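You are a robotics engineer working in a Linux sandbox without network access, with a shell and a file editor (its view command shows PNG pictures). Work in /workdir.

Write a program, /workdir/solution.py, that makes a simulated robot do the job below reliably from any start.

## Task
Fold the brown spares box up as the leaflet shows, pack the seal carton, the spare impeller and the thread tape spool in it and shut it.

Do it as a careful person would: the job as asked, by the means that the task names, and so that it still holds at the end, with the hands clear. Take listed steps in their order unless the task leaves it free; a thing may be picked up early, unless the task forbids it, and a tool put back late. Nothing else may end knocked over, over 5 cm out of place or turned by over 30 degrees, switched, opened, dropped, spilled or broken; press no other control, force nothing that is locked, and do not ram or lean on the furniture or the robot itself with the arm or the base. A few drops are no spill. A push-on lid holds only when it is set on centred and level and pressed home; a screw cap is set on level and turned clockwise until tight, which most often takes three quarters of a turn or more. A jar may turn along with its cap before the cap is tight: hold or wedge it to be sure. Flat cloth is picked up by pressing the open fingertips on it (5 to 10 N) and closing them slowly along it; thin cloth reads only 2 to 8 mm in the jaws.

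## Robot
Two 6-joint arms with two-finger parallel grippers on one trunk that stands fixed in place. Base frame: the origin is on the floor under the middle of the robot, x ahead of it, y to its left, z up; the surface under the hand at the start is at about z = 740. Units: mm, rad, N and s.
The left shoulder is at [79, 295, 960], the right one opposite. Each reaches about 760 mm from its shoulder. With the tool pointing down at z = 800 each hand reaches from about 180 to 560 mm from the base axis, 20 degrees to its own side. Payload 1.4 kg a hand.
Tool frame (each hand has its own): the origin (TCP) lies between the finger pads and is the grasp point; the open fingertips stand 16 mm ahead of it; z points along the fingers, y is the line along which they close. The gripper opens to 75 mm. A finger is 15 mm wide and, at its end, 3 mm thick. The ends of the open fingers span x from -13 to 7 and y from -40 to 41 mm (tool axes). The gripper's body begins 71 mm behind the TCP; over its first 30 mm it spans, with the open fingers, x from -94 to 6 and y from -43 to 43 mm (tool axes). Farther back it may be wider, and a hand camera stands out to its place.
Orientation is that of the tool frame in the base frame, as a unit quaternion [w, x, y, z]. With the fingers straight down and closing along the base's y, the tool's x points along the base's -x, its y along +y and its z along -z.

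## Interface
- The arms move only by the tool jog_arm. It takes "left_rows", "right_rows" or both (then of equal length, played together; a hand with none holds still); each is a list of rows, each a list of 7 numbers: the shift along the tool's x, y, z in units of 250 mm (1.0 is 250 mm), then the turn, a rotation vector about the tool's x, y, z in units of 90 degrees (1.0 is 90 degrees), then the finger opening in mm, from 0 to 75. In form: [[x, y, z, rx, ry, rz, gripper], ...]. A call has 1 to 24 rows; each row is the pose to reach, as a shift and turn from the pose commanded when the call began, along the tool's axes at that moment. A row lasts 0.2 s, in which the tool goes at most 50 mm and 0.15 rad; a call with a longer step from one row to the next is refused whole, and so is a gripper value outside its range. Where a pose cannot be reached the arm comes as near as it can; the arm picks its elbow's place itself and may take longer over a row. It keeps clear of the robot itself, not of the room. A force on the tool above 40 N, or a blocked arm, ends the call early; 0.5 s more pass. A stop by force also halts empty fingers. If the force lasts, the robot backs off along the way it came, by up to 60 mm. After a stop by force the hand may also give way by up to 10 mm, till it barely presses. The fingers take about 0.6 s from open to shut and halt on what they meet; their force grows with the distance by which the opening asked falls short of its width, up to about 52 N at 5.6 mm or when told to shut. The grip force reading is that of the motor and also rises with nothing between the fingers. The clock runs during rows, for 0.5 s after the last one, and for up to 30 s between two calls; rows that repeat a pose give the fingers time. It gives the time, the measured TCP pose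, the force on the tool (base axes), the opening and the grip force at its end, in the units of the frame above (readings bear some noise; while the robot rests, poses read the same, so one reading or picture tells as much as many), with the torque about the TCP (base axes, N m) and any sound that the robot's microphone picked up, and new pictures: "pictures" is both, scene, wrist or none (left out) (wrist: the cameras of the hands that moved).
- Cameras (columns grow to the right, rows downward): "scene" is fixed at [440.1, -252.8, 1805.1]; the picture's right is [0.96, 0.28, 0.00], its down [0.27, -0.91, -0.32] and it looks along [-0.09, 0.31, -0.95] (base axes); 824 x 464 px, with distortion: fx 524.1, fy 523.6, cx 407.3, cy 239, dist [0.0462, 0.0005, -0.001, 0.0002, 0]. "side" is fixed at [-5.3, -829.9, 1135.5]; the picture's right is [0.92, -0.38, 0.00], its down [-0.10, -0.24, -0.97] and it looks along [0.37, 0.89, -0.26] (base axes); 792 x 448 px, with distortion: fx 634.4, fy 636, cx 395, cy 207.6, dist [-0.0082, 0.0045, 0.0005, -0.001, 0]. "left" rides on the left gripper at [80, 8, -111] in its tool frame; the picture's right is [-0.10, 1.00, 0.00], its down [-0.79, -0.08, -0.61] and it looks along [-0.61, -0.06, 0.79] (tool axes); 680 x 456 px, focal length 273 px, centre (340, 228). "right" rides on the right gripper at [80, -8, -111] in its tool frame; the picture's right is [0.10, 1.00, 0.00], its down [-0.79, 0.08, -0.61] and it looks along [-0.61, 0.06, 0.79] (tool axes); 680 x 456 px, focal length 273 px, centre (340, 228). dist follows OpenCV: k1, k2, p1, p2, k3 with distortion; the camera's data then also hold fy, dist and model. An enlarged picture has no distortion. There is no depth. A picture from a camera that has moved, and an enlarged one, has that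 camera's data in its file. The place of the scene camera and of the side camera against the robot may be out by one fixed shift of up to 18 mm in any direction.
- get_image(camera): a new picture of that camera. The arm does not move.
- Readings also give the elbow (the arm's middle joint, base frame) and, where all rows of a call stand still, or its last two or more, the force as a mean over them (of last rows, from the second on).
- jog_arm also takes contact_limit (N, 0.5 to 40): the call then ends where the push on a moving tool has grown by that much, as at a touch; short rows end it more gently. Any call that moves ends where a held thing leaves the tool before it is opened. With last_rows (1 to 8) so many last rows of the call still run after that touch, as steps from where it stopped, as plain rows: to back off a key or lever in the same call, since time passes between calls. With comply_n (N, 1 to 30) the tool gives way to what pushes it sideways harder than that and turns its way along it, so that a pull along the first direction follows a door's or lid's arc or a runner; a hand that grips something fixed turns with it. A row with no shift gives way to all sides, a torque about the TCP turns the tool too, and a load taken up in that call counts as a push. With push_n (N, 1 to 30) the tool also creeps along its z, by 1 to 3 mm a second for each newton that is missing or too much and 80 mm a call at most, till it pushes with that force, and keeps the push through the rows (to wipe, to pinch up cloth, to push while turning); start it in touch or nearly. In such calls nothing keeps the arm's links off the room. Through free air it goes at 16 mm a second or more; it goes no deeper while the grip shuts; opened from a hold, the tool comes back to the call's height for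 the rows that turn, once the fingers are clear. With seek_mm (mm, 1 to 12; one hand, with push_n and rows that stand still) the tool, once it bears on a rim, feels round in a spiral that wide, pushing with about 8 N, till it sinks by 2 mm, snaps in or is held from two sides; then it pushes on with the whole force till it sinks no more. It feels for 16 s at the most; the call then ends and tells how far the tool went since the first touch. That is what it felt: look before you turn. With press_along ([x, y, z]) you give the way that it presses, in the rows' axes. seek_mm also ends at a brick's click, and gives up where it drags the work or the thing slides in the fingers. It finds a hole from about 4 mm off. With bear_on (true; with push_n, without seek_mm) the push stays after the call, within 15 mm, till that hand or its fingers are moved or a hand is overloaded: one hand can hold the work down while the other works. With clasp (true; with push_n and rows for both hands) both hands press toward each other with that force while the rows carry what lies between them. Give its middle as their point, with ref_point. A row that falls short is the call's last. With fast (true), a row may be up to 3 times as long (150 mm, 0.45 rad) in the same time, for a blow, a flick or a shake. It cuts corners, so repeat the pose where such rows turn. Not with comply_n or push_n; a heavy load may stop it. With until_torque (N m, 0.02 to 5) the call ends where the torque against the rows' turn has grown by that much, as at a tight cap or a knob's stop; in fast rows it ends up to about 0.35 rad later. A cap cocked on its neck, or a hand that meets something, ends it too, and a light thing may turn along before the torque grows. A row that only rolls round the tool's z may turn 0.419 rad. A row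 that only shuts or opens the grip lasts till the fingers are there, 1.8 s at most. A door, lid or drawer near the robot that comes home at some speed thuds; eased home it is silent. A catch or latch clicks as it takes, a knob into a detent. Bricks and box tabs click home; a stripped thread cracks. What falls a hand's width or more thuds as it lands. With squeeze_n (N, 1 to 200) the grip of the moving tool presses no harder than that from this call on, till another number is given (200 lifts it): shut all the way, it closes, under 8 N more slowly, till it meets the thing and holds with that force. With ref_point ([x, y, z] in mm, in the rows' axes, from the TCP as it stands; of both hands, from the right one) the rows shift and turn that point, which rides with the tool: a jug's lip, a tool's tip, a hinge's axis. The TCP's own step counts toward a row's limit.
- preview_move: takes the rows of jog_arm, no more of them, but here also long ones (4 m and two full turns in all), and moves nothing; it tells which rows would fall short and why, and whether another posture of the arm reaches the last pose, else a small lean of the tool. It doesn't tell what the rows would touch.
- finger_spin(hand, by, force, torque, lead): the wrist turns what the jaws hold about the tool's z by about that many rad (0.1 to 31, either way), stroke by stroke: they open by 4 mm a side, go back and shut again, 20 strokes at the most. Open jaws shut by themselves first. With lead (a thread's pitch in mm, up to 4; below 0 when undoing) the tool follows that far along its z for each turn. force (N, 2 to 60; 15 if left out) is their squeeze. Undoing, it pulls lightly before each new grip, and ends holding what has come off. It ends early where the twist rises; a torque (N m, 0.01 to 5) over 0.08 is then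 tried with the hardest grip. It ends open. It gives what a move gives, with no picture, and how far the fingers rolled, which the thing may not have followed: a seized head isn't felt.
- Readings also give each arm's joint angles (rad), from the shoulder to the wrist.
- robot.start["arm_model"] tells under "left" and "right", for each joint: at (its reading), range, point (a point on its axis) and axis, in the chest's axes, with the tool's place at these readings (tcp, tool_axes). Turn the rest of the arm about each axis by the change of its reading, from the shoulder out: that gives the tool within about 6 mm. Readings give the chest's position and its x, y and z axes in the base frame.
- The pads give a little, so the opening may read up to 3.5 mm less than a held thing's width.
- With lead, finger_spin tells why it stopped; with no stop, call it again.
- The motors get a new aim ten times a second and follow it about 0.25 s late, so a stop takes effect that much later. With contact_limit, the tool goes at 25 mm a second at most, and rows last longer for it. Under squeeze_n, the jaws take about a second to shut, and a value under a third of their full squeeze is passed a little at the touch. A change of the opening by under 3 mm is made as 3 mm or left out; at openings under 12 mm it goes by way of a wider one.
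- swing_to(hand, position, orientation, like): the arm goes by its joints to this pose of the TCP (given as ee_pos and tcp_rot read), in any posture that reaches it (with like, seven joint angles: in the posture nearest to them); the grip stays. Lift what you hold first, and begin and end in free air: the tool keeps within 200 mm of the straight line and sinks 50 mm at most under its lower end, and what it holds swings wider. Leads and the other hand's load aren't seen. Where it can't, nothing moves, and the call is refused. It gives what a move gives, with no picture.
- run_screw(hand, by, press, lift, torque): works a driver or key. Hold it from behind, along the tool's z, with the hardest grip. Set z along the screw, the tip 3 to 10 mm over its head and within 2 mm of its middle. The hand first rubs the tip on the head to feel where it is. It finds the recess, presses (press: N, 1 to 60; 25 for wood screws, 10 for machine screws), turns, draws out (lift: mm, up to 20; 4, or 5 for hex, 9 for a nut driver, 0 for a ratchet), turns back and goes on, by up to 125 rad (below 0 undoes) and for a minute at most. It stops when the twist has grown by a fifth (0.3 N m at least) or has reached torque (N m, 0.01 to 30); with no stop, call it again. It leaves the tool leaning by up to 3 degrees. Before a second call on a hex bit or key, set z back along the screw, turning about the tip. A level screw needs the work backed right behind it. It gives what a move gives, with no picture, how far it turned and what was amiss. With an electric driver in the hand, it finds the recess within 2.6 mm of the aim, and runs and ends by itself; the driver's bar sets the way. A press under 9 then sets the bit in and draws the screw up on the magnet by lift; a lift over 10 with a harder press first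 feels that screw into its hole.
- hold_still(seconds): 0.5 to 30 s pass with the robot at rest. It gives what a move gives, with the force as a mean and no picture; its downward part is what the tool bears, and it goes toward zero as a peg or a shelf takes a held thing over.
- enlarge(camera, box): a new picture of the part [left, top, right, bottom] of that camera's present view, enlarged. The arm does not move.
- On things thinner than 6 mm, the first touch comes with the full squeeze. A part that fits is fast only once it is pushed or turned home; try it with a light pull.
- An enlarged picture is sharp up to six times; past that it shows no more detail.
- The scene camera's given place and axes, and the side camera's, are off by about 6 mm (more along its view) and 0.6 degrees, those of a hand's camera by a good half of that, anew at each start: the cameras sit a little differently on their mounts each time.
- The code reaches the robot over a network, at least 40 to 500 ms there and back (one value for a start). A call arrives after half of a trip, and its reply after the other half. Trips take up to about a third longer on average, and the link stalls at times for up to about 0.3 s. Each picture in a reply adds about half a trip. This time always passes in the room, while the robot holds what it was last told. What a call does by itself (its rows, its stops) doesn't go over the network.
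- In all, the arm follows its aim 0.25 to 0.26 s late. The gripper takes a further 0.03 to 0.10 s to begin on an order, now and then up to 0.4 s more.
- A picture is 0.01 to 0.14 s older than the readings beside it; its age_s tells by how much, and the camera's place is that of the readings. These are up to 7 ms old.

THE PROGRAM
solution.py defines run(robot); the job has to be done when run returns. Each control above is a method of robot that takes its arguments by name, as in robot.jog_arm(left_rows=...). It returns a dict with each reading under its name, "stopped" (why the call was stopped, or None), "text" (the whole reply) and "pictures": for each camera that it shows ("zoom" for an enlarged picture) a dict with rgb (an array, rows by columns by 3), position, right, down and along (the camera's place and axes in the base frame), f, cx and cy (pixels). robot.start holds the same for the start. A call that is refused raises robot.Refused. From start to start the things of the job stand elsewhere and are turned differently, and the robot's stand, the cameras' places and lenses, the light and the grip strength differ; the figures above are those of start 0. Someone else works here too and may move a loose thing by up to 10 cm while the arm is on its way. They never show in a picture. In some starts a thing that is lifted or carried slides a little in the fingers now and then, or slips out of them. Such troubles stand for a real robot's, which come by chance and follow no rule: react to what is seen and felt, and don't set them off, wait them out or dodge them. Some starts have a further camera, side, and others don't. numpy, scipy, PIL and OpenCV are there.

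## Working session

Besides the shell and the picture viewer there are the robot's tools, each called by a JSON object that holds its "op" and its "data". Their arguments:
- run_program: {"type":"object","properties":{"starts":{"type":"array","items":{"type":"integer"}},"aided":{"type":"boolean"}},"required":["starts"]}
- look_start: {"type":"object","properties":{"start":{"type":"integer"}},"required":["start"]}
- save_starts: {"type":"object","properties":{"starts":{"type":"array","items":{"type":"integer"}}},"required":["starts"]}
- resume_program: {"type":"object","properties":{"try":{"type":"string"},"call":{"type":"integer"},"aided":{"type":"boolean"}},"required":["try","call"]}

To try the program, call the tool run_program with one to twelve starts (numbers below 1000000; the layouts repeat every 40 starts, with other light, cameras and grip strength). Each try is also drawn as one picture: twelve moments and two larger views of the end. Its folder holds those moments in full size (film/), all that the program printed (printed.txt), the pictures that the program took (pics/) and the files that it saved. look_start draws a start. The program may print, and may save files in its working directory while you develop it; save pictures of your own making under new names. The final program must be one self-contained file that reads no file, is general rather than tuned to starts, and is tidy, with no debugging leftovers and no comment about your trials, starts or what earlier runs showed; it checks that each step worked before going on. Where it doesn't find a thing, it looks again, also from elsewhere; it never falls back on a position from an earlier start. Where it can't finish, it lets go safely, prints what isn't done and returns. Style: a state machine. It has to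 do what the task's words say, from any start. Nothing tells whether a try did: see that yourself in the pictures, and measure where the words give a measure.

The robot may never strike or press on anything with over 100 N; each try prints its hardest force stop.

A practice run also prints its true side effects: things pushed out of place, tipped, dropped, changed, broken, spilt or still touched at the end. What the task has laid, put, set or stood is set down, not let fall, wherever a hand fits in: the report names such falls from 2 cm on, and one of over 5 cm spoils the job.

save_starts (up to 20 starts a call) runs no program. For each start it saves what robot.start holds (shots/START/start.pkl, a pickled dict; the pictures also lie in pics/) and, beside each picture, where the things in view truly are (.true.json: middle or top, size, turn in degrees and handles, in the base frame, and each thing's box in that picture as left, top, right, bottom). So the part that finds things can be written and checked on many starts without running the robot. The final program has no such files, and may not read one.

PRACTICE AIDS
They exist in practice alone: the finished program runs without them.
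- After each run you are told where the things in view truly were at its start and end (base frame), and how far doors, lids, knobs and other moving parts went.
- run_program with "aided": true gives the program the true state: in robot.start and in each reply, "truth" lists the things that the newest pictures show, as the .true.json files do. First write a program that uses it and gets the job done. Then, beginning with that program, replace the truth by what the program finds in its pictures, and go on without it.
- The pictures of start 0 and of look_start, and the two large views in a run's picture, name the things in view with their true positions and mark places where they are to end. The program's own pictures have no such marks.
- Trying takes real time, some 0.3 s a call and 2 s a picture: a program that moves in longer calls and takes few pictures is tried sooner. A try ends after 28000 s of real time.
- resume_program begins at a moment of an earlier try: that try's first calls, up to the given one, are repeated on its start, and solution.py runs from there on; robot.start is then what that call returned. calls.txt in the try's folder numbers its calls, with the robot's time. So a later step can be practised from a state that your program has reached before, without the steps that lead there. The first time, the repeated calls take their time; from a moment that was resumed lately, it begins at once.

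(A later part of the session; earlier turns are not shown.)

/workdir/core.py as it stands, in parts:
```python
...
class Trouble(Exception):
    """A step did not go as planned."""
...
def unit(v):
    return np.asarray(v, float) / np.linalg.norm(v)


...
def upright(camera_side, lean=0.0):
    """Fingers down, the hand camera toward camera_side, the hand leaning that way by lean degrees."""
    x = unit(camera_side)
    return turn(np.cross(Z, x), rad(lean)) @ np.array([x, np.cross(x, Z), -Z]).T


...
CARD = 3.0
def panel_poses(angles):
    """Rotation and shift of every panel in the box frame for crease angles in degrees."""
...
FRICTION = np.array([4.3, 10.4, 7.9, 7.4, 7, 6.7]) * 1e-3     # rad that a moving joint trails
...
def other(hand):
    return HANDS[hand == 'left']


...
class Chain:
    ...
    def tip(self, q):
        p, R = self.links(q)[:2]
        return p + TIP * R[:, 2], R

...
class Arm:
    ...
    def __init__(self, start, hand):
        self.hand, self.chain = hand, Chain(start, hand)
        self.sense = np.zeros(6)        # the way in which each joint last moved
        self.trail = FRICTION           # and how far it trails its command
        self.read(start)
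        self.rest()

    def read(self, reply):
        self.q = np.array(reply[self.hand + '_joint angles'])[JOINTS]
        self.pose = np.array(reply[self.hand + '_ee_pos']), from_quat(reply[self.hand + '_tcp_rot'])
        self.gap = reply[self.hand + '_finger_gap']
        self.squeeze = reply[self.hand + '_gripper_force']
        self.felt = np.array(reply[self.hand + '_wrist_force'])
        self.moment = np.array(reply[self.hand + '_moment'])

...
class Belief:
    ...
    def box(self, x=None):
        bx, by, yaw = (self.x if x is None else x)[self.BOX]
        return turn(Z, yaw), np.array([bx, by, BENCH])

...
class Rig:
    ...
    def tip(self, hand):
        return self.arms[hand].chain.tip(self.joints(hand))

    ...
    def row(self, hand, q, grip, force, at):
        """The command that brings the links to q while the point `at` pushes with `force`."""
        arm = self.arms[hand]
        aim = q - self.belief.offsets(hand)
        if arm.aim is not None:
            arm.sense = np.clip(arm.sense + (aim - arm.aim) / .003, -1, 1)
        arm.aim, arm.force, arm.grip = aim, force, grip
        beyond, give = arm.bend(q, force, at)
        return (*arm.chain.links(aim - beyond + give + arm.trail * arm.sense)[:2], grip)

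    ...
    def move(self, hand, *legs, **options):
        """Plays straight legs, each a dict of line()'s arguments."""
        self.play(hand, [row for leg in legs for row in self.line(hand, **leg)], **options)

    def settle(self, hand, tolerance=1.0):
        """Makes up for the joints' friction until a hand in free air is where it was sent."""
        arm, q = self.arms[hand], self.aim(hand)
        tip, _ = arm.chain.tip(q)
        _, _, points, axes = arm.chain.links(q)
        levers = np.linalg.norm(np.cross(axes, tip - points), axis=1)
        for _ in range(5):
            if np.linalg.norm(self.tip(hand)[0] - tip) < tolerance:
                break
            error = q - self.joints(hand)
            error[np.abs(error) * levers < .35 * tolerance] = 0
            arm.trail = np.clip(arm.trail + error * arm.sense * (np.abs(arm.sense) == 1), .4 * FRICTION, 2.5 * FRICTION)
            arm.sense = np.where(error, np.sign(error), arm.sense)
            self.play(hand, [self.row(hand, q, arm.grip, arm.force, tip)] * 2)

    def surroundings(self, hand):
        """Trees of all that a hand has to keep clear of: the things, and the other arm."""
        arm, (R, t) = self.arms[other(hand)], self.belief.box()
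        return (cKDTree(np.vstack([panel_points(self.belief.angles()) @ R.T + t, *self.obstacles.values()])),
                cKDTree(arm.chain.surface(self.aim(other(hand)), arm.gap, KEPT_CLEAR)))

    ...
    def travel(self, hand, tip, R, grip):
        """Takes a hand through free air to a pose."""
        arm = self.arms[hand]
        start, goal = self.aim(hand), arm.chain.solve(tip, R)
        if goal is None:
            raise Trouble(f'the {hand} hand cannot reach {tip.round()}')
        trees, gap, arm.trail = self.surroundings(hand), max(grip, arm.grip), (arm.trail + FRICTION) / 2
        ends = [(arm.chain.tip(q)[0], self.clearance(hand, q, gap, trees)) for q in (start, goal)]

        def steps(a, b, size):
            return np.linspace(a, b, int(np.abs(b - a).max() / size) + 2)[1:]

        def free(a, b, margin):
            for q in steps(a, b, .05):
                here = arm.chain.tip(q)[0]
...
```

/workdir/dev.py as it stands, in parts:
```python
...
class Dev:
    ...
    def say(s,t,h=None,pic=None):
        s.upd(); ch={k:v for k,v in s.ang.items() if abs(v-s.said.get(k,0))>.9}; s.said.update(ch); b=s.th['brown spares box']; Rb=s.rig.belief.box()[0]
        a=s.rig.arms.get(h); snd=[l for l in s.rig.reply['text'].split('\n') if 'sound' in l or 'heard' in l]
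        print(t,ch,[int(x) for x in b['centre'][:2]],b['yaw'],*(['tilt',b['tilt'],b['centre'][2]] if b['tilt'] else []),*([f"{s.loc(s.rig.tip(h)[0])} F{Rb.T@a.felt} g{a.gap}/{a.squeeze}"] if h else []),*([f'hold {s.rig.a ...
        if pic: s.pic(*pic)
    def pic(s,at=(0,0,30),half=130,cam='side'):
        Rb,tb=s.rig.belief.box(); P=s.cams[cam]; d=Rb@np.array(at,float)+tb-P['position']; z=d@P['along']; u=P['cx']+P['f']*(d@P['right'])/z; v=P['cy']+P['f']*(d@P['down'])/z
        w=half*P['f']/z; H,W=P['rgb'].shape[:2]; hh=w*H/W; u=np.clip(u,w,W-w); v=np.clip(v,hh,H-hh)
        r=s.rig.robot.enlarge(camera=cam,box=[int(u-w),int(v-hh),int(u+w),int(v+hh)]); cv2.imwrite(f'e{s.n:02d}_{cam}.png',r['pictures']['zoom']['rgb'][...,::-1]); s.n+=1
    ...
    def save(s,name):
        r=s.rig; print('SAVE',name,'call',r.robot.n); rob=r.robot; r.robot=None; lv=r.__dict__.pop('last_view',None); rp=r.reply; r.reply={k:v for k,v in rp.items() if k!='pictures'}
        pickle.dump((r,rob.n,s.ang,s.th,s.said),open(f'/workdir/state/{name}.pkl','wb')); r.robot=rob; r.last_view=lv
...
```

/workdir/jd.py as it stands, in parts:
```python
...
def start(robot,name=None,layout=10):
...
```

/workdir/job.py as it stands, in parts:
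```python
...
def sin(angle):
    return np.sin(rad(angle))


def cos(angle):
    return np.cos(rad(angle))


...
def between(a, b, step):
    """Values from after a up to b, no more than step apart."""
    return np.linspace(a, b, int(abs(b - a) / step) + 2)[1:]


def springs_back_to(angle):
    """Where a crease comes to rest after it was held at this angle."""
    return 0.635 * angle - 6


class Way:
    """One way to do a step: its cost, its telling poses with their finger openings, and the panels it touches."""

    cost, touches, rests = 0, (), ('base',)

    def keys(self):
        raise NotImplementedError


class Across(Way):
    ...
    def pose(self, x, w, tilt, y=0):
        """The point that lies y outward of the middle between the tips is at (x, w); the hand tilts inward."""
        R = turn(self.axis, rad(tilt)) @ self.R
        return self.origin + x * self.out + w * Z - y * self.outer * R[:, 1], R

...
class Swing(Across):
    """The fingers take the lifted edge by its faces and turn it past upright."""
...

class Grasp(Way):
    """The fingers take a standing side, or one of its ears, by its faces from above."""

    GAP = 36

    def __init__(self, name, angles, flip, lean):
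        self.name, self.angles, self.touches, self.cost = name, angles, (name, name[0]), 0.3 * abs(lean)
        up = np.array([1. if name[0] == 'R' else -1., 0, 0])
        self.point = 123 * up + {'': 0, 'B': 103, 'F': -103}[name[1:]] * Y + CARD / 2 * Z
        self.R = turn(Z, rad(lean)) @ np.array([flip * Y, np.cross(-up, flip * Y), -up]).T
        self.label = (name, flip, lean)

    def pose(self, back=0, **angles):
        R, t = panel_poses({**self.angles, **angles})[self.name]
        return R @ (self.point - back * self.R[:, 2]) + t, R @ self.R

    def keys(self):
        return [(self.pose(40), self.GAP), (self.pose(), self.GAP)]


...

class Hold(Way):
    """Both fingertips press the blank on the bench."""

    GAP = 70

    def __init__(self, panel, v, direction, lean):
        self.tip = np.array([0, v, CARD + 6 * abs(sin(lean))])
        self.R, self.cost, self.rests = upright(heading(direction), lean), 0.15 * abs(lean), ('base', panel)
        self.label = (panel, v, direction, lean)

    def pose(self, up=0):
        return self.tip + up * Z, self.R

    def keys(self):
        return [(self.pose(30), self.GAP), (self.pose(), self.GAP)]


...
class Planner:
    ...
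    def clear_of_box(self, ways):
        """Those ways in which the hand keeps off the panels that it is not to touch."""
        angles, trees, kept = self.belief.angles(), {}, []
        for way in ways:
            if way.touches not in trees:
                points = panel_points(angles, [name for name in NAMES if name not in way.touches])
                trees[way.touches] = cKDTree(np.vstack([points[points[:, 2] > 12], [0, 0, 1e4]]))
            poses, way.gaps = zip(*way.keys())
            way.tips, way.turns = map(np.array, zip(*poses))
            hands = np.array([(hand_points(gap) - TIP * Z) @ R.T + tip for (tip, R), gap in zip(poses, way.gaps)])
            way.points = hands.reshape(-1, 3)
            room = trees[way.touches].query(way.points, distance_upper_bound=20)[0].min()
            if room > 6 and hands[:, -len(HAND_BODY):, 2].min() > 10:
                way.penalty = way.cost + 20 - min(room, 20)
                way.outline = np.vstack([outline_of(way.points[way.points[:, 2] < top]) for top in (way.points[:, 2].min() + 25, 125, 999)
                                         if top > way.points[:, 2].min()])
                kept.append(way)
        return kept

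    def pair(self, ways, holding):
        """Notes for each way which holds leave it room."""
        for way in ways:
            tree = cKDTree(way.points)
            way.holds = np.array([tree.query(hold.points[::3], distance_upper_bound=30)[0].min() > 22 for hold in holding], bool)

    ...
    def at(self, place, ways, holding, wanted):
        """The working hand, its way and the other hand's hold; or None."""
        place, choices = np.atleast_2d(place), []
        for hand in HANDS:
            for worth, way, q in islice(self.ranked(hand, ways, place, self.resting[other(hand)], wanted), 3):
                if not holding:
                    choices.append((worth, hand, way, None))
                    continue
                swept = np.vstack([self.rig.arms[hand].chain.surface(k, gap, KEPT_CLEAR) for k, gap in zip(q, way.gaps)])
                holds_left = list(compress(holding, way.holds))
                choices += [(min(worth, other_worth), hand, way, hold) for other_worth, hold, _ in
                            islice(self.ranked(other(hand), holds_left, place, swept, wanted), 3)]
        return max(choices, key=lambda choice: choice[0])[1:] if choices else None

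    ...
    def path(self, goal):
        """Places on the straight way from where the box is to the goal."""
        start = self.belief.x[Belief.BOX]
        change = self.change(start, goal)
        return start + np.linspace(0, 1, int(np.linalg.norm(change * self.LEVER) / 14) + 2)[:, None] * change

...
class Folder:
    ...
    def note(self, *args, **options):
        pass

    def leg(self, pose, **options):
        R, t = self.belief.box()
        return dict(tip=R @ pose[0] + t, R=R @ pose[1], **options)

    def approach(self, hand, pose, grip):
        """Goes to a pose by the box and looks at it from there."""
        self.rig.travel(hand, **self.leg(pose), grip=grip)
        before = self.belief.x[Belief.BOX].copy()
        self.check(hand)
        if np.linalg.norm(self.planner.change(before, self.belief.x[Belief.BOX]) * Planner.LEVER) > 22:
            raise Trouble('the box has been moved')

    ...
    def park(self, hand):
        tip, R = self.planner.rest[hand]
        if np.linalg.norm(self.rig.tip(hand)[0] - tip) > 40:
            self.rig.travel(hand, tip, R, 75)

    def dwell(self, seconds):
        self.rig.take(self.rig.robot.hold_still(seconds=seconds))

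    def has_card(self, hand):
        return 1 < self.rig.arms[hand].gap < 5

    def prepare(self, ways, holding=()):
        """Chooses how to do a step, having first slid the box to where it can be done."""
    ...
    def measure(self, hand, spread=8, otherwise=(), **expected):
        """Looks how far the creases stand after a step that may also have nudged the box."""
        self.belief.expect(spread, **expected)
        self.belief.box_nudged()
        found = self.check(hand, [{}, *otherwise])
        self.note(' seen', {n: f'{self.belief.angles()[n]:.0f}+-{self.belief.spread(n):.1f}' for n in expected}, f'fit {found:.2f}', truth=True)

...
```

```bash
cd /workdir && cat jd.py dev.py sv.py solution.py dry.py mont.py relook.py t3.py
```

```text
import sys; sys.path.insert(0,'/workdir')
from dev import *
import job,time
from job import *
def start(robot,name=None,layout=10):
    r,d=begin(robot,name); f=Folder(r)
    def note(*a,hand=None,truth=False):
        t=' '.join(str(round(x,2) if isinstance(x,float) else x) for x in a)
        d.say(t,hand) if truth else print(t)
    f.note=note
    if name is None:
        for h in HANDS: r.look(h)
        import json; n=layout; e,L=pickle.load(open('/workdir/state/env.pkl','rb'))[n]; r.obstacles['leaflet']=L; r.edge=e
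    f.planner.edge=r.edge
    return r,d,f
from core import *
import pickle
np.set_printoptions(precision=1,suppress=True,linewidth=200)
SH={'left side':'L','right side':'R','front wall':'F','wall top':'T','inner wall':'I','back wall':'B','lid':'lid','lid flap':'flap','left front ear':'LF','right front ear':'RF','left back ear':'LB','right back ear':'RB','left lid wing':'LW','right lid wing':'RW'}
def things(r):
    t=r['truth']; t=t['things'] if isinstance(t,dict) else t
    return {x['name']:x for x in t}
class Dev:
    """truth helpers"""
    def __init__(s,rig): s.rig=rig; s.ang={}; s.said={}; s.n=0; s.th={}; s.cams={}; s.upd()
    def upd(s):
        for cam in('scene','side'):
            try: r=s.rig.robot.get_image(camera=cam)
            except Exception: continue
            s.cams[cam]=r['pictures'][cam]; d=things(r); s.th.update(d)
            for n,x in d.items():
                if 'now' in x and n[17:] in SH: s.ang[SH[n[17:]]]=round(x['now'],1)
    def loc(s,p): Rb,tb=s.rig.belief.box(); return Rb.T@(p-tb)
    def say(s,t,h=None,pic=None):
        s.upd(); ch={k:v for k,v in s.ang.items() if abs(v-s.said.get(k,0))>.9}; s.said.update(ch); b=s.th['brown spares box']; Rb=s.rig.belief.box()[0]
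        a=s.rig.arms.get(h); snd=[l for l in s.rig.reply['text'].split('\n') if 'sound' in l or 'heard' in l]
        print(t,ch,[int(x) for x in b['centre'][:2]],b['yaw'],*(['tilt',b['tilt'],b['centre'][2]] if b['tilt'] else []),*([f"{s.loc(s.rig.tip(h)[0])} F{Rb.T@a.felt} g{a.gap}/{a.squeeze}"] if h else []),*([f'hold {s.rig.arms[other(h)].felt[2]}'] if h and s.rig.arms[other(h)].force.any() else []))
        if pic: s.pic(*pic)
    def pic(s,at=(0,0,30),half=130,cam='side'):
        Rb,tb=s.rig.belief.box(); P=s.cams[cam]; d=Rb@np.array(at,float)+tb-P['position']; z=d@P['along']; u=P['cx']+P['f']*(d@P['right'])/z; v=P['cy']+P['f']*(d@P['down'])/z
        w=half*P['f']/z; H,W=P['rgb'].shape[:2]; hh=w*H/W; u=np.clip(u,w,W-w); v=np.clip(v,hh,H-hh)
        r=s.rig.robot.enlarge(camera=cam,box=[int(u-w),int(v-hh),int(u+w),int(v+hh)]); cv2.imwrite(f'e{s.n:02d}_{cam}.png',r['pictures']['zoom']['rgb'][...,::-1]); s.n+=1
    def fit(s,v=None):
        v=v or s.rig.last_view; im=np.clip(v.rgb[...,::-1]*(110/v.rgb.mean())**.7,0,255).astype('u1'); im[v.hidden>0]//=2
        if hasattr(v,'fit'):
            for u,g in zip(*v.fit[1:]): cv2.circle(im,tuple(u.round().astype(int).tolist()),1,(0,255,255) if g else (0,0,255),-1)
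        cv2.imwrite(f'e{s.n:02d}_fit.png',im); s.n+=1
    def seed(s):
        b=s.th['brown spares box']; B=s.rig.belief; B.renew(B.BOX,[*b['centre'][:2],rad(b['yaw'])],[2,2,.01]); B.expect(.5,**s.ang)
        for n in('seal carton','spare impeller','thread tape spool'):
            if n in s.th: s.rig.obstacles[n]=shell([-28,-28,-12],[28,28,12])+s.th[n]['centre']
    def leaflet(s,c,yaw): P=shell([-210,-96,-133],[210,96,133],8); P=np.array([(x,-96+192*t,-133+266*t) for x in range(-210,211,14) for t in np.linspace(0,1,24)]); s.rig.obstacles['leaflet']=P@turn(Z,rad(yaw)).T+c
    def save(s,name):
        r=s.rig; print('SAVE',name,'call',r.robot.n); rob=r.robot; r.robot=None; lv=r.__dict__.pop('last_view',None); rp=r.reply; r.reply={k:v for k,v in rp.items() if k!='pictures'}
        pickle.dump((r,rob.n,s.ang,s.th,s.said),open(f'/workdir/state/{name}.pkl','wb')); r.robot=rob; r.last_view=lv
class Count:
    def __init__(s,robot,n=0): s.robot=robot; s.n=n; s.start=robot.start; s.Refused=robot.Refused
    def __getattr__(s,k):
        f=getattr(s.robot,k)
        def g(**kw):
            s.n+=1; r=f(**kw)
            odd=[l for l in r.get('text','').split('\n') if l and not l.startswith(('left_','right_','chest','time','left joints','right joints'))] if k not in('get_image','enlarge') and type(s.robot).__name__!='Fake' else []
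            if odd: print('  #',s.n,' | '.join(odd)[:260])
            return r
        return g
def begin(robot,name=None):
    DUMP[0]=type(robot).__name__!='Fake'
    if name is None:
        r=Rig(Count(robot)); d=Dev(r); d.seed(); return r,d
    r,n,ang,th,said=pickle.load(open(f'/workdir/state/{name}.pkl','rb')); r.robot=Count(robot,n); r.__dict__.setdefault('clicks',0)
    for a in r.arms.values(): a.__dict__.setdefault('trail',FRICTION)
    if type(robot).__name__=='Fake':
        for h,a in r.arms.items(): robot.cmd[h]=a.command; robot.q[h]=a.q; robot.g[h]=a.gap
    d=Dev(r); d.ang={**ang,**d.ang}; d.th={**th,**d.th}; d.said=said; return r,d

_see=Belief.see_box; _n=[0]
def see_box(self,view,*a,**k):
    before=pickle.dumps(self); f=_see(self,view,*a,**k)
    if DUMP[0] and getattr(view,'dumped',0)==0:
        view.dumped=1; v=object.__new__(View); v.__dict__={k:x for k,x in view.__dict__.items() if k not in('brown','red','light','blue','card','fit')}
        pickle.dump((before,v,f),open(f'look{_n[0]:03d}{"" if f else "X"}.pkl','wb')); _n[0]+=1
    return f
DUMP=[False]; Belief.see_box=see_box
def load_look(fn):
    b,v,f=pickle.load(open(fn,'rb')); w=View(dict(rgb=v.rgb,right=v.axes[0],down=v.axes[1],along=v.axes[2],position=v.place,f=1,cx=0,cy=0),v.camera); w.__dict__.update(v.__dict__); remask(w); return pickle.loads(b),w,f
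def draw(v):
    im=np.clip(v.rgb[...,::-1]*(110/v.rgb.mean())**.7,0,255).astype('u1'); im[v.hidden>0]//=2
    if hasattr(v,'fit'):
        for u,g in zip(*v.fit[1:]): cv2.circle(im,tuple(u.round().astype(int).tolist()),1,(0,255,255) if g else (0,0,255),-1)
    return im

def remask(v,gap=None):
    pass

_settle=Rig.settle
def settle(self,hand,*a,**k):
    arm=self.arms[hand]; n=self.robot.n; e=lambda: self.tip(hand)[0]-arm.chain.tip(self.aim(hand))[0]
    e0=e(); _settle(self,hand,*a,**k)
    if DUMP[0]: print('  settle',e0,'->',e(),self.robot.n-n,'calls; trail',arm.trail*1e3)
Rig.settle=settle
from core import *

LEAFLET = np.array([(x, 192 * t, 265 * t) for x in range(-210, 211, 14) for t in np.linspace(0, 1, 24)])


def bench_colour(view, belief):
    """Redness, blueness and brightness of the bench round the box."""
    ring = np.array([(r * np.cos(a), r * np.sin(a), 0) for r in (190, 240, 290) for a in np.arange(0, 6.28, .05)]) + belief.box()[1]
    u, v = np.clip(view.pixels(ring, *belief.camera(view)), 0, np.array(view.red.shape[::-1]) - 1).astype(int).T
    colours = np.c_[view.red[v, u], view.blue[v, u], view.light[v, u]][(view.hidden[v, u] == 0) & (view.card[v, u] < 0)]
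    greenest = np.argsort(colours[:, 0] + colours[:, 1])
    return np.median(colours[greenest[:len(greenest) // 2]], 0)


def find_edge(view, belief, colour):
    """The x of the bench's front edge."""
    xs = np.arange(40, 500, 3.)
    ground = np.stack(np.meshgrid(xs, np.arange(-300, 400, 8.), BENCH), -1)[:, :, 0]
    where = view.pixels(ground, *belief.camera(view)).transpose(2, 0, 1)[::-1]
    alike = (np.hypot(view.red - colour[0], view.blue - colour[1]) < .065) & (abs(view.light - colour[2]) < .6)
    evidence = np.where((view.card > 0) | (view.hidden > 0), 0, 2. * alike - 1)
    profile = map_coordinates(evidence, where, order=0).mean(0)
    return xs[np.argmax(np.cumsum(profile[::-1])[::-1])]


def find_leaflet(view, belief, colour):
    """Points on the leaflet, which leans back from its foot."""
    evidence = np.clip((view.light - colour[2] + 3 * (view.red - colour[0]) - .27) / .1, -1, 1) * (view.card < 0)
    rim = [(x, 192 * t, 265 * t) for x in (-232, 232) for t in np.linspace(0, 1, 12)] + [(x, -20, 0) for x in range(-210, 211, 14)]
    place, score = view.match(evidence, LEAFLET[::7], rim, np.array([640, 150, -np.pi / 2]), (200, 360, rad(48)), (20, 5), *belief.camera(view))
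    return LEAFLET @ turn(Z, place[2]).T + [*place[:2], BENCH], place, score
import sys; sys.path.insert(0,'/workdir')
from jd import *
def run(robot):
    r,d,f=start(robot,'wing1'); B=r.belief; hand='left'; way=Swing('RW',-1,0,149); tilt=-25; arm=r.arms[hand]
    def outer_tip(x, w, **o): return f.leg(way.pose(x, w, tilt, 16), **o)
    def show(t):
        qc=arm.chain.inverse(arm.command[0]+TIP*arm.command[1][:,2],arm.command[1])[0]
        print(t,'cmd-q',(qc-arm.q)*1e3,'sense',arm.sense,'err',r.tip(hand)[0]-arm.chain.tip(r.aim(hand))[0],'F',arm.felt,'q',np.round(arm.q,2).tolist() if t=='a' else '')
    x,w=38.6,5
    f.approach(hand, way.pose(x + 22, 35, tilt, 16), 32); show('a')
    for xx,ww in((x+10,24),(x+10,18),(x+10,12),(x+10,9),(x+6,5),(x+6,5),(x,5),(x+6,5),(x+6,12),(x+6,20),(x+14,20),(x+6,20)):
        r.move(hand,outer_tip(xx,ww,step=4)); show(f'{xx:.0f},{ww}')
    print(arm.chain.low,arm.chain.high)
import sys,pickle,json,runpy,os,io,contextlib
from dev import *
class Fake:
    Refused=RuntimeError
    def __init__(s,n):
        s.start=pickle.load(open(f'/workdir/shots/{n}/start.pkl','rb')); s.start['truth']=json.load(open(f'/workdir/shots/{n}/pics/000_scene.true.json'))['things']; s.start['stopped']=None
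        s.k={h:Chain(s.start,h) for h in HANDS}; s.q={h:s.k[h].q0.copy() for h in s.k}; s.cmd={h:s.k[h].links(s.q[h])[:2] for h in s.k}; s.g={h:75 for h in s.k}; s.n=0
    def rep(s):
        r=dict(s.start); r['pictures']=dict(r['pictures'],zoom=r['pictures']['scene']); s.n+=1
        for h in s.k:
            p,R=s.k[h].links(s.q[h])[:2]; r[h+'_ee_pos']=p; r[h+'_tcp_rot']=np.roll(Rotation.from_matrix(R).as_quat(),1); r[h+'_joint angles']=np.insert(s.q[h],2,0); r[h+'_finger_gap']=s.g[h]
        return r
    def jog_arm(s,**k):
        for h in s.k:
            p0,R0=s.cmd[h]; prev=np.zeros(7)
            for r in k.get(h+'_rows',[]):
                r=np.array(r)
                assert np.linalg.norm(r[:3]-prev[:3])*250<50 and np.linalg.norm(log_rot(exp_rot(r[3:6]*np.pi/2)@exp_rot(prev[3:6]*np.pi/2).T))<.15, ('step',h,r-prev)
                prev=r; s.cmd[h]=p,R=(p0+R0@r[:3]*250,R0@exp_rot(r[3:6]*np.pi/2)); q=s.k[h].solve(p+16*R[:,2],R,0); assert q is not None,('reach',h,p,s.q[h]); s.q[h]=q; s.g[h]=max(r[6],2)
        return s.rep()
    def __getattr__(s,n): return lambda **k: s.rep()
if __name__=='__main__':
    os.makedirs('/tmp/dry',exist_ok=True); os.chdir('/tmp/dry'); Rig.look=lambda s,h,*a,**k: 1; Dev.fit=Dev.say=Dev.save=Dev.pic=lambda *a,**k:None
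    f=io.StringIO(); F=Fake(int(sys.argv[1]))
    try:
        with contextlib.redirect_stdout(f): runpy.run_path('/workdir/solution.py')['run'](F)
    finally: print('calls',F.n,[l[:700] for l in f.getvalue().split('\n') if len(sys.argv)>2 or 'TROUBLE' in l or l.startswith('no')])
import sys,glob,cv2,numpy as np
d=sorted(glob.glob('runs/*'))[-1] if sys.argv[1]=='-' else glob.glob('runs/'+sys.argv[1]+'*')[0]
cols=int(sys.argv[2]); W=1560//cols; ims=[]
for pat in sys.argv[3:]:
    for f in sorted(glob.glob(d+'/'+pat+'.png')):
        i=cv2.imread(f); i=cv2.resize(i,(W,int(W*.57)),interpolation=cv2.INTER_AREA)
        i=np.clip(i*(110/max(60,i.mean()))**.7,0,255).astype('u1')
        cv2.putText(i,f.split('/')[-1][:-4],(3,14),0,.5,(0,255,255)); ims.append(i)
while len(ims)%cols: ims.append(0*ims[0])
cv2.imwrite('m.png',np.vstack([np.hstack(ims[i:i+cols]) for i in range(0,len(ims),cols)]))
import sys,glob; from dev import *
ims=[]
for fn in sys.argv[1:]:
    B,v,f=load_look(fn); x=B.x.copy(); g=B.see_box(v); print(fn[-12:],round(f,2),round(g,2),hasattr(v,'fit') and (len(v.fit[2]),round(v.fit[2].mean(),2)),(B.x-x)[42:45]*[1,1,57.3],{k:round(a) for k,a in B.angles().items() if abs(a)>1}); ims.append(cv2.resize(draw(v),(680,456)))
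ims=ims[:6]; ims+=[0*ims[0]]*(len(ims)%2); cv2.imwrite('m.png',np.vstack([np.hstack(ims[i:i+2]) for i in range(0,len(ims),2)]))
from dry import *
from jd import *
import time,glob
Rig.look=lambda s,h,**k: 1; Dev.fit=Dev.say=Dev.save=Dev.pic=lambda *a,**k:None
for n in map(int,sys.argv[2:]):
    F=Fake(n)
    for fn in glob.glob(f'shots/{n}/pics/*.true.json'): F.start['truth']+=json.load(open(fn))['things']
    r,d,f=start(F,layout=n); log=[]; t=time.time()
    if sys.argv[1]=='0': r.obstacles={'leaflet':r.obstacles['leaflet']}
    def note(*a,**k):
        if a[0]=='plan': log.append(a[2][0]+a[1][0])
        if a[0]=='slide': log.append(f'>{"S" if a[2][0]=="base" else ""}({a[3][0]:.0f},{a[3][1]:.0f},{a[4]:.0f})')
    f.note=note; b=r.belief.x[42:45].copy()
    try:
        while (todo:=[k for k in 'LR' if r.belief.angles()[k]<80]): f.stand(todo)
        left=['LB','RB']
        while left: left.remove(f.turn_an_ear(left))
        h,w,_=f.prepare([Pinch('I',s,l) for s in(1,-1) for l in (-12,0,12,25,35)]); f.lift_edge(h,w); left=['LF','RF']
        while left: left.remove(f.turn_an_ear(left))
        f.roll()
    except (Trouble,AssertionError) as e: log.append('FAIL '+str(e)[:40])
    print(n,f'e{r.edge:.0f} ({b[0]:.0f},{b[1]:.0f},{deg(b[2]):.0f})',' '.join(log),f'{time.time()-t:.0f}s',flush=True)
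```

```bash
cd /workdir
python - <<'E'
import re
s=open('core.py').read()
s=s.replace("""        self.trail = FRICTION           # and how far it trails its command
""","""        self.trim = np.zeros(6)         # what it was found to stay short of its command, beyond its friction
""")
s=s.replace("give + arm.trail * arm.sense)","give + FRICTION * arm.sense + arm.trim)")
s=s.replace("""            arm.trail = np.clip(arm.trail + error * arm.sense * (np.abs(arm.sense) == 1), .4 * FRICTION, 2.5 * FRICTION)
            arm.sense = np.where(error, np.sign(error), arm.sense)
""","""            sense = np.where(error, np.sign(error), arm.sense)
            arm.trim = np.clip(arm.trim + error - .15 * FRICTION * (sense - arm.sense), -.025, .025)
            arm.sense = sense
""")
s=s.replace("trees, gap, arm.trail = self.surroundings(hand), max(grip, arm.grip), (arm.trail + FRICTION) / 2","trees, gap, arm.trim = self.surroundings(hand), max(grip, arm.grip), np.zeros(6)")
s=s.replace("for _ in range(5):\n            if np.linalg.norm(self.tip(hand)[0] - tip) < tolerance","for _ in range(6):\n            if np.linalg.norm(self.tip(hand)[0] - tip) < tolerance")
open('core.py','w').write(s)
s=open('dev.py').read()
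s=s.replace("setdefault('trail',FRICTION)","setdefault('trim',np.zeros(6))").replace("'calls; trail',arm.trail*1e3","'calls; trim',arm.trim*1e3")
open('dev.py','w').write(s)
E
cat > solution.py <<'E'
import sys; sys.path.insert(0,'/workdir')
from jd import *
def run(robot):
    r,d,f=start(robot,'wing1'); B=r.belief; hand='left'; way=Swing('RW',-1,0,149); tilt=-25; arm=r.arms[hand]
    def outer_tip(x, w, **o): return f.leg(way.pose(x, w, tilt, 16), **o)
    x,w=38.6,5
    f.approach(hand, way.pose(x + 22, 35, tilt, 16), 32)
    for xx,ww in((x+10,18),(x+6,9),(x+6,6),(x+14,6),(x+6,20),(x+6,10)):
        r.move(hand,outer_tip(xx,ww,step=4)); r.settle(hand)
E
python dry.py 10
```

```text
calls 45 []
```

{"op": "resume_program", "data": {"try": "057_start10", "call": 477, "aided": true}}

```text
start 10: the program ran to its end; ended at 1015 s after 35 calls; force stops 0; side effects: none; picture: runs/061_start10/film.png
truly, at the start (base frame, mm): brown spares box middle [392.0, -16.0, 741.0], turned 45.0 degrees; seal carton middle [253.0, -260.0, 752.0], turned 23.0 degrees; brown spares box inside top [391.0, -15.0, 743.0], turned 45.0 degrees; spare impeller middle [469.0, -253.0, 751.0], turned -74.0 degrees; thread tape spool middle [620.0, -203.0, 749.0], turned -129.0 degrees; brown spares box left back ear middle [246.0, -31.0, 741.0], turned to 0.0 degrees (shut 90.0, open 0.0); brown spares box back wall middle [326.0, 50.0, 741.0], turned to -0.0 degrees (shut 90.0, open 0.0); brown spares box left front ear middle [377.0, -162.0, 741.0], turned to -0.0 degrees (shut 90.0, open 0.0); brown spares box left lid wing middle [188.0, 43.0, 741.0], turned to 0.0 degrees (shut 90.0, open 0.0); brown spares box lid middle [263.0, 113.0, 741.0],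 turned to -0.0 degrees (shut 90.0, open 0.0); brown spares box left side middle [311.0, -97.0, 741.0], turned to -0.0 degrees (shut 90.0, open 0.0); brown spares box lid flap middle [203.0, 173.0, 741.0], turned to 0.0 degrees (shut 90.0, open 0.0); brown spares box right back ear middle [407.0, 130.0, 741.0], turned to 0.0 degrees (shut 90.0, open 0.0); brown spares box right lid wing middle [333.0, 188.0, 741.0], turned to 0.0 degrees (shut 90.0, open 0.0); brown spares box front wall middle [459.0, -83.0, 741.0], turned to -0.0 degrees (shut 90.0, open 0.0); brown spares box wall top middle [481.0, -105.0, 741.0], turned to -0.0 degrees (shut 90.0, open 0.0)
truly, at the end (base frame, mm): brown spares box middle [410.0, 26.0, 742.0], turned 29.0 degrees; seal carton middle [253.0, -260.0, 752.0], turned 23.0 degrees; brown spares box inside top [409.0, 28.0, 743.0], turned 29.0 degrees; spare impeller middle [469.0, -253.0, 751.0], turned -74.0 degrees; thread tape spool middle [620.0, -203.0, 749.0], turned -129.0 degrees; brown spares box right lid wing middle [409.0, 238.0, 748.0], turned to 19.4 degrees (shut 90.0, open 0.0); brown spares box lid middle [322.0, 187.0, 741.0], turned to 0.2 degrees (shut 90.0, open 0.0); brown spares box lid flap middle [292.0, 241.0, 765.0], turned to 88.4 degrees (shut 90.0, open 0.0); brown spares box right back ear middle [429.0, 111.0, 769.0], turned to 86.8 degrees (shut 90.0, open 0.0); brown spares box back wall middle [365.0, 109.0, 742.0], turned to -0.3 degrees (shut 90.0, open 0.0); brown spares box right side middle [486.0, 68.0, 769.0], turned to 89.4 degrees (shut 90.0, open 0.0); brown spares box left back ear middle [328.0, 55.0, 770.0], turned to 86.8 degrees (shut 90.0, open 0.0); brown spares box left lid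 wing middle [231.0, 140.0, 742.0], turned to 0.4 degrees (shut 90.0, open 0.0); brown spares box inner wall middle [439.0, -26.0, 770.0], turned to 98.3 degrees (shut 90.0, open 0.0); brown spares box left side middle [334.0, -16.0, 769.0], turned to 88.8 degrees (shut 90.0, open 0.0); brown spares box wall top middle [441.0, -29.0, 797.0], turned to 80.9 degrees (shut 90.0, open 0.0)
truly, parts that move: brown spares box left back ear turns from 90 (shut) to 0 (open) degrees: 0 at the start, 0 to 86.8 on the way, 86.8 at the end; brown spares box back wall turns from 90 (shut) to 0 (open) degrees: -0 at the start, -0.3 to -0 on the way, -0.3 at the end; brown spares box left front ear turns from 90 (shut) to 0 (open) degrees: -0 at the start, -0 to -0 on the way, -0 at the end; brown spares box left lid wing turns from 90 (shut) to 0 (open) degrees: 0 at the start, 0 to 0.4 on the way, 0.4 at the end; brown spares box lid turns from 90 (shut) to 0 (open) degrees: -0 at the start, -0 to 0.2 on the way, 0.2 at the end; brown spares box left side turns from 90 (shut) to 0 (open) degrees: -0 at the start, -0 to 88.8 on the way, 88.8 at the end; brown spares box lid flap turns from 90 (shut) to 0 (open) degrees: 0 at the start, 0 to 88.4 on the way, 88.4 at the end; brown spares box right back ear turns from 90 (shut) to 0 (open) degrees: 0 at the start, 0 to 86.8 on the way, 86.8 at the end
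  settle [ 1.2 -1.3  4.2] -> [-0.2  0.6 -0.7] 5 calls; trim [ 0.2 10.3  4.6 -6.8  8.5  0. ]
  settle [1.4 0.5 2. ] -> [-0.9  0.1  0. ] 4 calls; trim [ 0.2 10.3  6.8 -7.2  6.8  0. ]
  settle [-1.6  0.2  1.9] -> [ 0.1  0.4 -0.9] 3 calls; trim [  0.2   9.4   9.2 -16.    6.8   0. ]
  settle [4.  1.  0.2] -> [-0.4 -2.4  1.3] 6 calls; trim [  2.1   9.4  13.9 -12.7   8.    7.7]
  settle [ 0.1 -1.8 -0.9] -> [ 0.3 -0.3  0.4] 1 calls; trim [  0.6  -1.4  25.  -19.9   9.6   7.7]
  settle [1.7 1.  3.4] -> [1.1 0.6 1. ] 6 calls; trim [ -0.1   1.1  24.4 -16.6  10.8   1.9]
```

```bash
cd /workdir && python - <<'E'
s=open('job.py').read()
s=s.replace("""    cost, touches, rests = 0, (), ('base',)
""","""    cost, touches, rests = 0, (), ('base',)
    held = None     # how many of the poses are taken while the other hand holds the box
""")
s=s.replace('''class Grasp(Way):
    """The fingers take a standing side, or one of its ears, by its faces from above."""

    GAP = 36

    def __init__(self, name, angles, flip, lean):
        self.name, self.angles, self.touches, self.cost = name, angles, (name, name[0]), 0.3 * abs(lean)
        up = np.array([1. if name[0] == 'R' else -1., 0, 0])
        self.point = 123 * up + {'': 0, 'B': 103, 'F': -103}[name[1:]] * Y + CARD / 2 * Z
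''','''class Flatten(Across):
    """The inner finger holds the lid down while the outer one lays a standing flap or wing over toward it."""

    PATH = np.array([(4, 75), (8, 57), (20, 47), (34, 39)])     # the hand's tilt and its opening

    def __init__(self, name, side, lean, along):
        super().__init__(name, side, lean, along)
        self.rests, self.least = ('base', 'lid'), 4 if name == 'flap' else 15

    def at(self, tilt, gap, up=0):
        return self.pose(-self.width, CARD + 2 * sin(tilt) + up, tilt, -gap / 2)

    def keys(self):
        return [(self.at(4, 75, 60), 75), *[(self.at(tilt, gap), gap) for tilt, gap in (*self.PATH[::3], (34, self.least))]]


class Grasp(Way):
    """The fingers take a standing side, ear or wing by its faces from above."""

    GAP = 36

    def __init__(self, name, angles, flip, lean):
        self.name, self.angles, self.touches, self.cost = name, angles, (name, name[0]), 0.3 * abs(lean)
        up = np.array([1. if name[0] == 'R' else -1., 0, 0])
        self.point = np.array({'': (123, 0), 'B': (123, 103), 'F': (123, -103), 'W': (108, 196)}[name[1:]] + (CARD / 2,)) * [up[0], 1, 1]
''')
s=s.replace('''class Hold(Way):
''','''class Lift(Grasp):
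    """A wing serves as the handle by which the lid and the back wall come off the bench."""

    TOP = 60

    def __init__(self, name, angles, flip, lean):
        super().__init__(name, angles, flip, lean)
        self.touches, self.rests = (name,), ('base', 'B')

    def keys(self):
        return super().keys() + [(self.pose(B=self.TOP), 3), (self.pose(40, B=springs_back_to(self.TOP)), self.GAP)]


class WallGrasp(Way):
    """The fingers take the finished front wall by its faces."""

    GAP, touches = 36, ('F', 'T', 'I', 'LF', 'RF')

    def __init__(self, u, flip, lean):
        self.tip, self.R, self.cost = np.array([u, -63, 38.]), upright(flip * X, lean), 0.2 * abs(lean)
        self.label = ('wall', u, flip, lean)

    def pose(self, back=0):
        return self.tip - back * self.R[:, 2], self.R

    def keys(self):
        return [(self.pose(45), self.GAP), (self.pose(), self.GAP)]


def wall_grasps():
    return [WallGrasp(flip * u, flip, lean) for flip in (1, -1) for u in (0, 45) for lean in (-15, 0, 18, 36)]


class Shut(Way):
    """The fingers' slanted edges push the lid's far crease up and over; at last their tips press the lid down."""

    GAP, ALONE, touches, held = 56, 10, ('lid', 'flap', 'LW', 'RW'), 4

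    def __init__(self, angles, u, lean):
        self.wall, self.u, self.lean, self.cost = angles['B'], u, lean, 0.3 * abs(lean - 15) + 0.1 * abs(u)
        self.label = ('shut', u, lean)

    def at(self, angle, off=0):
        """The pose and the lid's outward normal when the back wall and the lid are bent so far together."""
        R, t = panel_poses({'B': min(angle, 90), 'lid': max(angle - 90, 0)})['lid']
        tool, normal = upright(Y, np.interp(angle, [30, 90], [38, self.lean])), -R[:, 2]
        tip = R @ [self.u, 244.5, CARD / 2] + t + tool @ [21.5, 0, 15]
        sunk = max(-min((tip + tool @ [x, 0, 0] - t) @ normal for x in (-5, 6)), 0)
        return tip + sunk * normal - off * tool[:, 2] * 0 + off * unit(normal + .5 * Y), tool

    def keys(self):
        return [(pose, self.GAP) for pose in (self.at(self.wall, 25), *map(self.at, (self.wall, 75, 90 + self.ALONE, 140, 180)), self.at(180, 50))]


class Hold(Way):
''')
s=s.replace("""            way.points = hands.reshape(-1, 3)
""","""            way.points, way.while_held = hands.reshape(-1, 3), hands[:way.held].reshape(-1, 3)
""")
s=s.replace("tree = cKDTree(way.points)","tree = cKDTree(way.while_held)")
s=s.replace("for k, gap in zip(q, way.gaps)])\n                holds_left","for k, gap in zip(q[:way.held], way.gaps)])\n                holds_left")
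s+='''
    def flatten(self, names):
        """Bends the flap or a wing so far over that it stays leaning inward."""
        rig = self.rig
        hand, way, _ = self.prepare([Flatten(name, side, lean, along) for name in names for side in (1, -1) for lean in (-12, 0, 12, 25, 35)
                                     for along in ((-30, 0, 30) if name == 'flap' else (0,))])

        def pressing(a, b):
            return [self.leg(way.at(tilt, gap), grip=gap, force=-10 * Z, point=-way.outer * gap / 2 * Y) for tilt, gap in np.linspace(a, b, 6)[1:]]

        path = [*way.PATH, (34, 25), (34, way.least)]
        self.approach(hand, way.at(*path[0], 60), 75)
        rig.move(hand, self.leg(way.at(*path[0], 7)))
        rig.settle(hand, 1.5)
        rig.move(hand, self.leg(way.at(*path[0], -2), step=3))
        for a, b in zip(path, path[1:]):
            rig.move(hand, *pressing(a, b))
            self.note(' flatten', b, self.belief.box()[0].T @ (rig.tip(hand)[0] - self.leg(way.at(*b))['tip']), hand=hand, truth=True)
        self.dwell(12)
        self.note(' flat', hand=hand, truth=True)
        rig.move(hand, *pressing(path[-1], path[-3]), *pressing(path[-3], (15, 62)))
        rig.move(hand, dict(force=0 * Z), self.leg(way.at(10, 75, 15), grip=75), self.leg(way.at(10, 75, 70)))
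        self.measure(hand, **{way.name: 104 if way.name == 'flap' else 96})
        return way.name

    def grasp_wall(self, hand, way):
        self.approach(hand, way.pose(45), way.GAP)
        self.rig.move(hand, self.leg(way.pose(), step=10), dict(grip=0, rows=5))
        if not 6 < self.rig.arms[hand].gap < 14:
            raise Trouble('the front wall is not between the fingers')
        self.rig.move(hand, self.leg(way.pose(), force=-5 * Z))

    def release_wall(self, hand, way):
        self.rig.move(hand, dict(force=0 * Z), dict(grip=26, rows=4), self.leg(way.pose(32), step=12))

    def lift_lid(self):
        rig, angles = self.rig, self.belief.angles()
        hand, way, hold = self.prepare([Lift(name, angles, flip, lean) for name in ('LW', 'RW') for flip in (1, -1)
                                        for lean in (-35, -20, 0, 20, 35)], wall_grasps())
        self.park(hand)
        self.grasp_wall(other(hand), hold)
        self.approach(hand, way.pose(40), way.GAP)
        way.angles, rest = self.belief.angles(), springs_back_to(way.TOP)
        rig.move(hand, self.leg(way.pose(), step=10), dict(grip=0, rows=5))
        if not self.has_card(hand):
            raise Trouble('the wing is not between the fingers')
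        rig.move(hand, *[self.leg(way.pose(B=a, lid=0)) for a in between(way.angles['B'], way.TOP, 4)])
        self.dwell(10)
        self.note(' lifted', hand=hand, truth=True)
        rig.move(hand, *[self.leg(way.pose(B=a, lid=0)) for a in between(way.TOP, rest, 4)])
        rig.move(hand, dict(grip=24, rows=4), self.leg(way.pose(40, B=rest)), dict(grip=75, rows=2))
        self.release_wall(other(hand), hold)
        self.measure(hand, B=rest, lid=0)

    def push_lid(self, hand, way, start, end):
        Rb = self.belief.box()[0]
        self.rig.move(hand, *[self.leg(way.at(a), force=-Rb @ (1.4 * np.array([0, sin(a), -cos(a)]) + np.interp(a, [90, 110], [0, 1]) * Z))
                              for a in between(start, end, 4)])
        self.note(' lid', end, Rb.T @ (self.rig.tip(hand)[0] - self.leg(way.at(end))['tip']), hand=hand, truth=True)

    def shut(self):
        rig, angles = self.rig, self.belief.angles()
        hand, way, hold = self.prepare([Shut(angles, u, lean) for u in (-25, 0, 25) for lean in (5, 15, 25)], wall_grasps())
        self.park(hand)
        self.grasp_wall(other(hand), hold)
        self.approach(hand, way.at(way.wall, 25), way.GAP)
        wall = self.belief.angles()['B']
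        rig.move(hand, self.leg(way.at(wall), step=6))
        for a, b in ((wall, 60), (60, 85), (85, 90 + way.ALONE)):
            self.push_lid(hand, way, a, b)
        self.dwell(5)
        self.release_wall(other(hand), hold)
        tip, R = hold.pose(32)
        rig.move(other(hand), self.leg((tip - 110 * Y, R)))
        self.note(' alone', hand=hand, truth=True)
        for a, b in ((100, 115), (115, 130), (130, 145), (145, 157), (157, 168), (168, 180)):
            self.push_lid(hand, way, a, b)
        rig.move(hand, self.leg(way.at(180), force=-10 * Z))
        self.note(' pressed', hand=hand, truth=True)
        self.dwell(15)
        rig.move(hand, dict(force=0 * Z, rows=3), self.leg(way.at(180, 10), step=2))
        self.note(' off', hand=hand, truth=True)
        rig.move(hand, self.leg(way.at(180, 50), step=4))
        self.note(' off', hand=hand, truth=True)
'''
open('job.py','w').write(s)
E
cat > solution.py <<'E'
import sys; sys.path.insert(0,'/workdir')
from jd import *
def run(robot):
    r,d,f=start(robot,'wings'); B=r.belief
    f.flatten(['flap']); d.pic((0,180,30),150); d.save('flat')
    f.lift_lid(); d.pic((0,100,50),200); d.save('lifted')
    f.shut(); d.pic((0,0,50),150); d.pic((0,0,50),150,'scene'); f.dwell(10); d.say('end')
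E
sed -i 's/Rig.look=lambda s,h,\*a,\*\*k: 1;/Rig.look=lambda s,h,*a,**k: 1; import job; job.Folder.has_card=lambda *a:True;/' dry.py; sed -i 's/s.g\[h\]=max(r\[6\],2)/s.g[h]=max(r[6],7)/' dry.py; time python dry.py 10 v
```

```text
calls 70 ["plan left ('flap', 1, 12, 30) None", "slide left ('R', 1, 15) [360. 120.] 379.01", "plan left ('RW', 1, 35) ('wall', -45, -1, 18)", "slide left ('L', 1, 0) [400. 120.] 19.01", "plan left ('shut', 25, 15) ('wall', -45, -1, 36)", '']
real	0m3.894s
user	0m3.471s
sys	0m0.480s
```

{"op": "resume_program", "data": {"try": "059_start10", "call": 584, "aided": true}}

```text
start 10: the program crashed; ended at 1359 s after 84 calls; force stops 0; side effects: sp box front is still touched; sp box inner is still touched; picture: runs/062_start10/film.png
truly, at the start (base frame, mm): brown spares box middle [392.0, -16.0, 741.0], turned 45.0 degrees; seal carton middle [253.0, -260.0, 752.0], turned 23.0 degrees; brown spares box inside top [391.0, -15.0, 743.0], turned 45.0 degrees; spare impeller middle [469.0, -253.0, 751.0], turned -74.0 degrees; thread tape spool middle [620.0, -203.0, 749.0], turned -129.0 degrees; brown spares box left back ear middle [246.0, -31.0, 741.0], turned to 0.0 degrees (shut 90.0, open 0.0); brown spares box back wall middle [326.0, 50.0, 741.0], turned to -0.0 degrees (shut 90.0, open 0.0); brown spares box left front ear middle [377.0, -162.0, 741.0], turned to -0.0 degrees (shut 90.0, open 0.0); brown spares box left lid wing middle [188.0, 43.0, 741.0], turned to 0.0 degrees (shut 90.0, open 0.0); brown spares box lid middle [263.0, 113.0, 741.0], turned to -0.0 degrees (shut 90.0, open 0.0); brown spares box left side middle [311.0, -97.0, 741.0], turned to -0.0 degrees (shut 90.0, open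 0.0); brown spares box lid flap middle [203.0, 173.0, 741.0], turned to 0.0 degrees (shut 90.0, open 0.0); brown spares box right back ear middle [407.0, 130.0, 741.0], turned to 0.0 degrees (shut 90.0, open 0.0); brown spares box right lid wing middle [333.0, 188.0, 741.0], turned to 0.0 degrees (shut 90.0, open 0.0); brown spares box front wall middle [459.0, -83.0, 741.0], turned to -0.0 degrees (shut 90.0, open 0.0); brown spares box wall top middle [481.0, -105.0, 741.0], turned to -0.0 degrees (shut 90.0, open 0.0)
truly, at the end (base frame, mm): brown spares box middle [407.0, 116.0, 742.0], turned 22.0 degrees; seal carton middle [253.0, -260.0, 752.0], turned 23.0 degrees; spare impeller middle [469.0, -253.0, 751.0], turned -74.0 degrees; thread tape spool middle [620.0, -203.0, 749.0], turned -129.0 degrees; brown spares box left front ear middle [377.0, 36.0, 770.0], turned to 89.6 degrees (shut 90.0, open 0.0); brown spares box wall top middle [431.0, 58.0, 797.0], turned to 81.3 degrees (shut 90.0, open 0.0); brown spares box inner wall middle [430.0, 60.0, 770.0], turned to 99.1 degrees (shut 90.0, open 0.0); brown spares box front wall middle [432.0, 54.0, 769.0], turned to 89.9 degrees (shut 90.0, open 0.0); brown spares box lid flap middle [324.0, 324.0, 826.0], turned to 91.3 degrees (shut 90.0, open 0.0); brown spares box left side middle [327.0, 84.0, 769.0], turned to 88.9 degrees (shut 90.0, open 0.0); brown spares box lid middle [342.0, 279.0, 783.0], turned to -0.5 degrees (shut 90.0, open 0.0); brown spares box right lid wing middle [420.0, 306.0, 803.0], turned to 89.2 degrees (shut 90.0, open 0.0); brown spares box left back ear middle [330.0, 155.0, 770.0], turned to 86.6 degrees (shut 90.0, open 0.0); brown spares box left lid wing middle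 [267.0, 244.0, 803.0], turned to 88.6 degrees (shut 90.0, open 0.0); brown spares box right side middle [487.0, 148.0, 769.0], turned to 90.4 degrees (shut 90.0, open 0.0); brown spares box back wall middle [373.0, 202.0, 752.0], turned to 21.3 degrees (shut 90.0, open 0.0)
truly, parts that move: brown spares box left back ear turns from 90 (shut) to 0 (open) degrees: 0 at the start, 0 to 86.8 on the way, 86.6 at the end; brown spares box back wall turns from 90 (shut) to 0 (open) degrees: -0 at the start, -0.7 to 52 on the way, 21.3 at the end; brown spares box left front ear turns from 90 (shut) to 0 (open) degrees: -0 at the start, -0 to 90 on the way, 89.6 at the end; brown spares box left lid wing turns from 90 (shut) to 0 (open) degrees: 0 at the start, 0 to 148.7 on the way, 88.6 at the end; brown spares box lid turns from 90 (shut) to 0 (open) degrees: -0 at the start, -1.5 to 5.1 on the way, -0.5 at the end; brown spares box left side turns from 90 (shut) to 0 (open) degrees: -0 at the start, -0 to 89 on the way, 88.9 at the end; brown spares box lid flap turns from 90 (shut) to 0 (open) degrees: 0 at the start, 0 to 152.1 on the way, 91.3 at the end; brown spares box right back ear turns from 90 (shut) to 0 (open) degrees: 0 at the start, 0 to 87.7 on the way, 87.6 at the end
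plan left ('flap', 1, 12, 30) None
  settle [ 4.1 -0.8  9.1] -> [ 0.1 -0.4 -0.3] 3 calls; trim [ 6.7 13.5  2.1 -7.  -4.1  0. ]
 flatten [ 8 57] [-1.5  3.3  1.7] {} [525, -41] 100.0 [ 28.5 229.9  10.2] F[1.  1.2 9.2] g57.2/0.1
 flatten [20 47] [-1.8  2.6  1.8] {'flap': 106.5} [525, -41] 100.0 [ 28.2 223.1  14.8] F[1.2 1.8 8.9] g46.8/0.1
 flatten [34 39] [-1.5  2.3  1.5] {'flap': 121.9} [525, -41] 100.0 [ 28.5 216.9  17.8] F[0.2 2.2 8.1] g40.0/0.0
 flatten (34, 25) [-1.9  4.9  1.1] {'flap': 145.9} [525, -41] 100.0 [ 28.1 213.7  13.5] F[-2.2  0.3  9.1] g24.6/0.1
 flatten (34, 4) [-1.7 12.9 10.6] {'flap': 152.1} [525, -41] 100.0 [ 28.3 213.   17.1] F[ 1.   2.8 10.5] g6.8/34.0
 flat {} [525, -41] 100.0 [ 28.4 212.4  17.8] F[ 0.6  2.8 11.3] g6.8/32.5
 seen {'flap': '102+-1.5'} fit 0.73 {'flap': 91.4} [530, -41] 99.0
SAVE flat call 620
slide left ('R', 1, 15) [360. 120.] 378.98
 seen {} fit 0.99 {} [374, 117] 21.0
plan left ('RW', 1, 35) ('wall', -45, -1, 18)
 lifted {'B': 52.0, 'lid': 5.0, 'RW': 88.9, 'T': 82.0} [374, 119] 21.0 tilt 2 744.0 [ 82.6 109.5 129.5] F[-1.6  1.9 -2.1] g2.0/52.0 hold 5.7
 seen {'B': '23+-1.2', 'lid': '-0+-1.8'} fit 0.93 {'lid': -0.2} [374, 119] 21.0
SAVE lifted call 649
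slide left ('L', 1, 0) [400. 120.] 20.32
 seen {} fit 0.96 {'B': 21.4} [407, 118] 21.0
plan left ('shut', 25, 15) ('wall', -45, -1, 36)
Traceback (most recent call last):
  File "solution.py", line 7, in run
    f.shut(); d.pic((0,0,50),150); d.pic((0,0,50),150,'scene'); f.dwell(10); d.say('end')
    ~~~~~~^^
  File "/workdir/job.py", line 795, in shut
    self.approach(hand, way.at(way.wall, 25), way.GAP)
    ~~~~~~~~~~~~~^^^^^^^^^^^^^^^^^^^^^^^^^^^^^^^^^^^^^
  File "/workdir/job.py", line 481, in approach
    self.check(hand)
    ~~~~~~~~~~^^^^^^
  File "/workdir/job.py", line 488, in check
    raise Trouble('the box does not look as expected')
core.Trouble: the box does not look as expected
```

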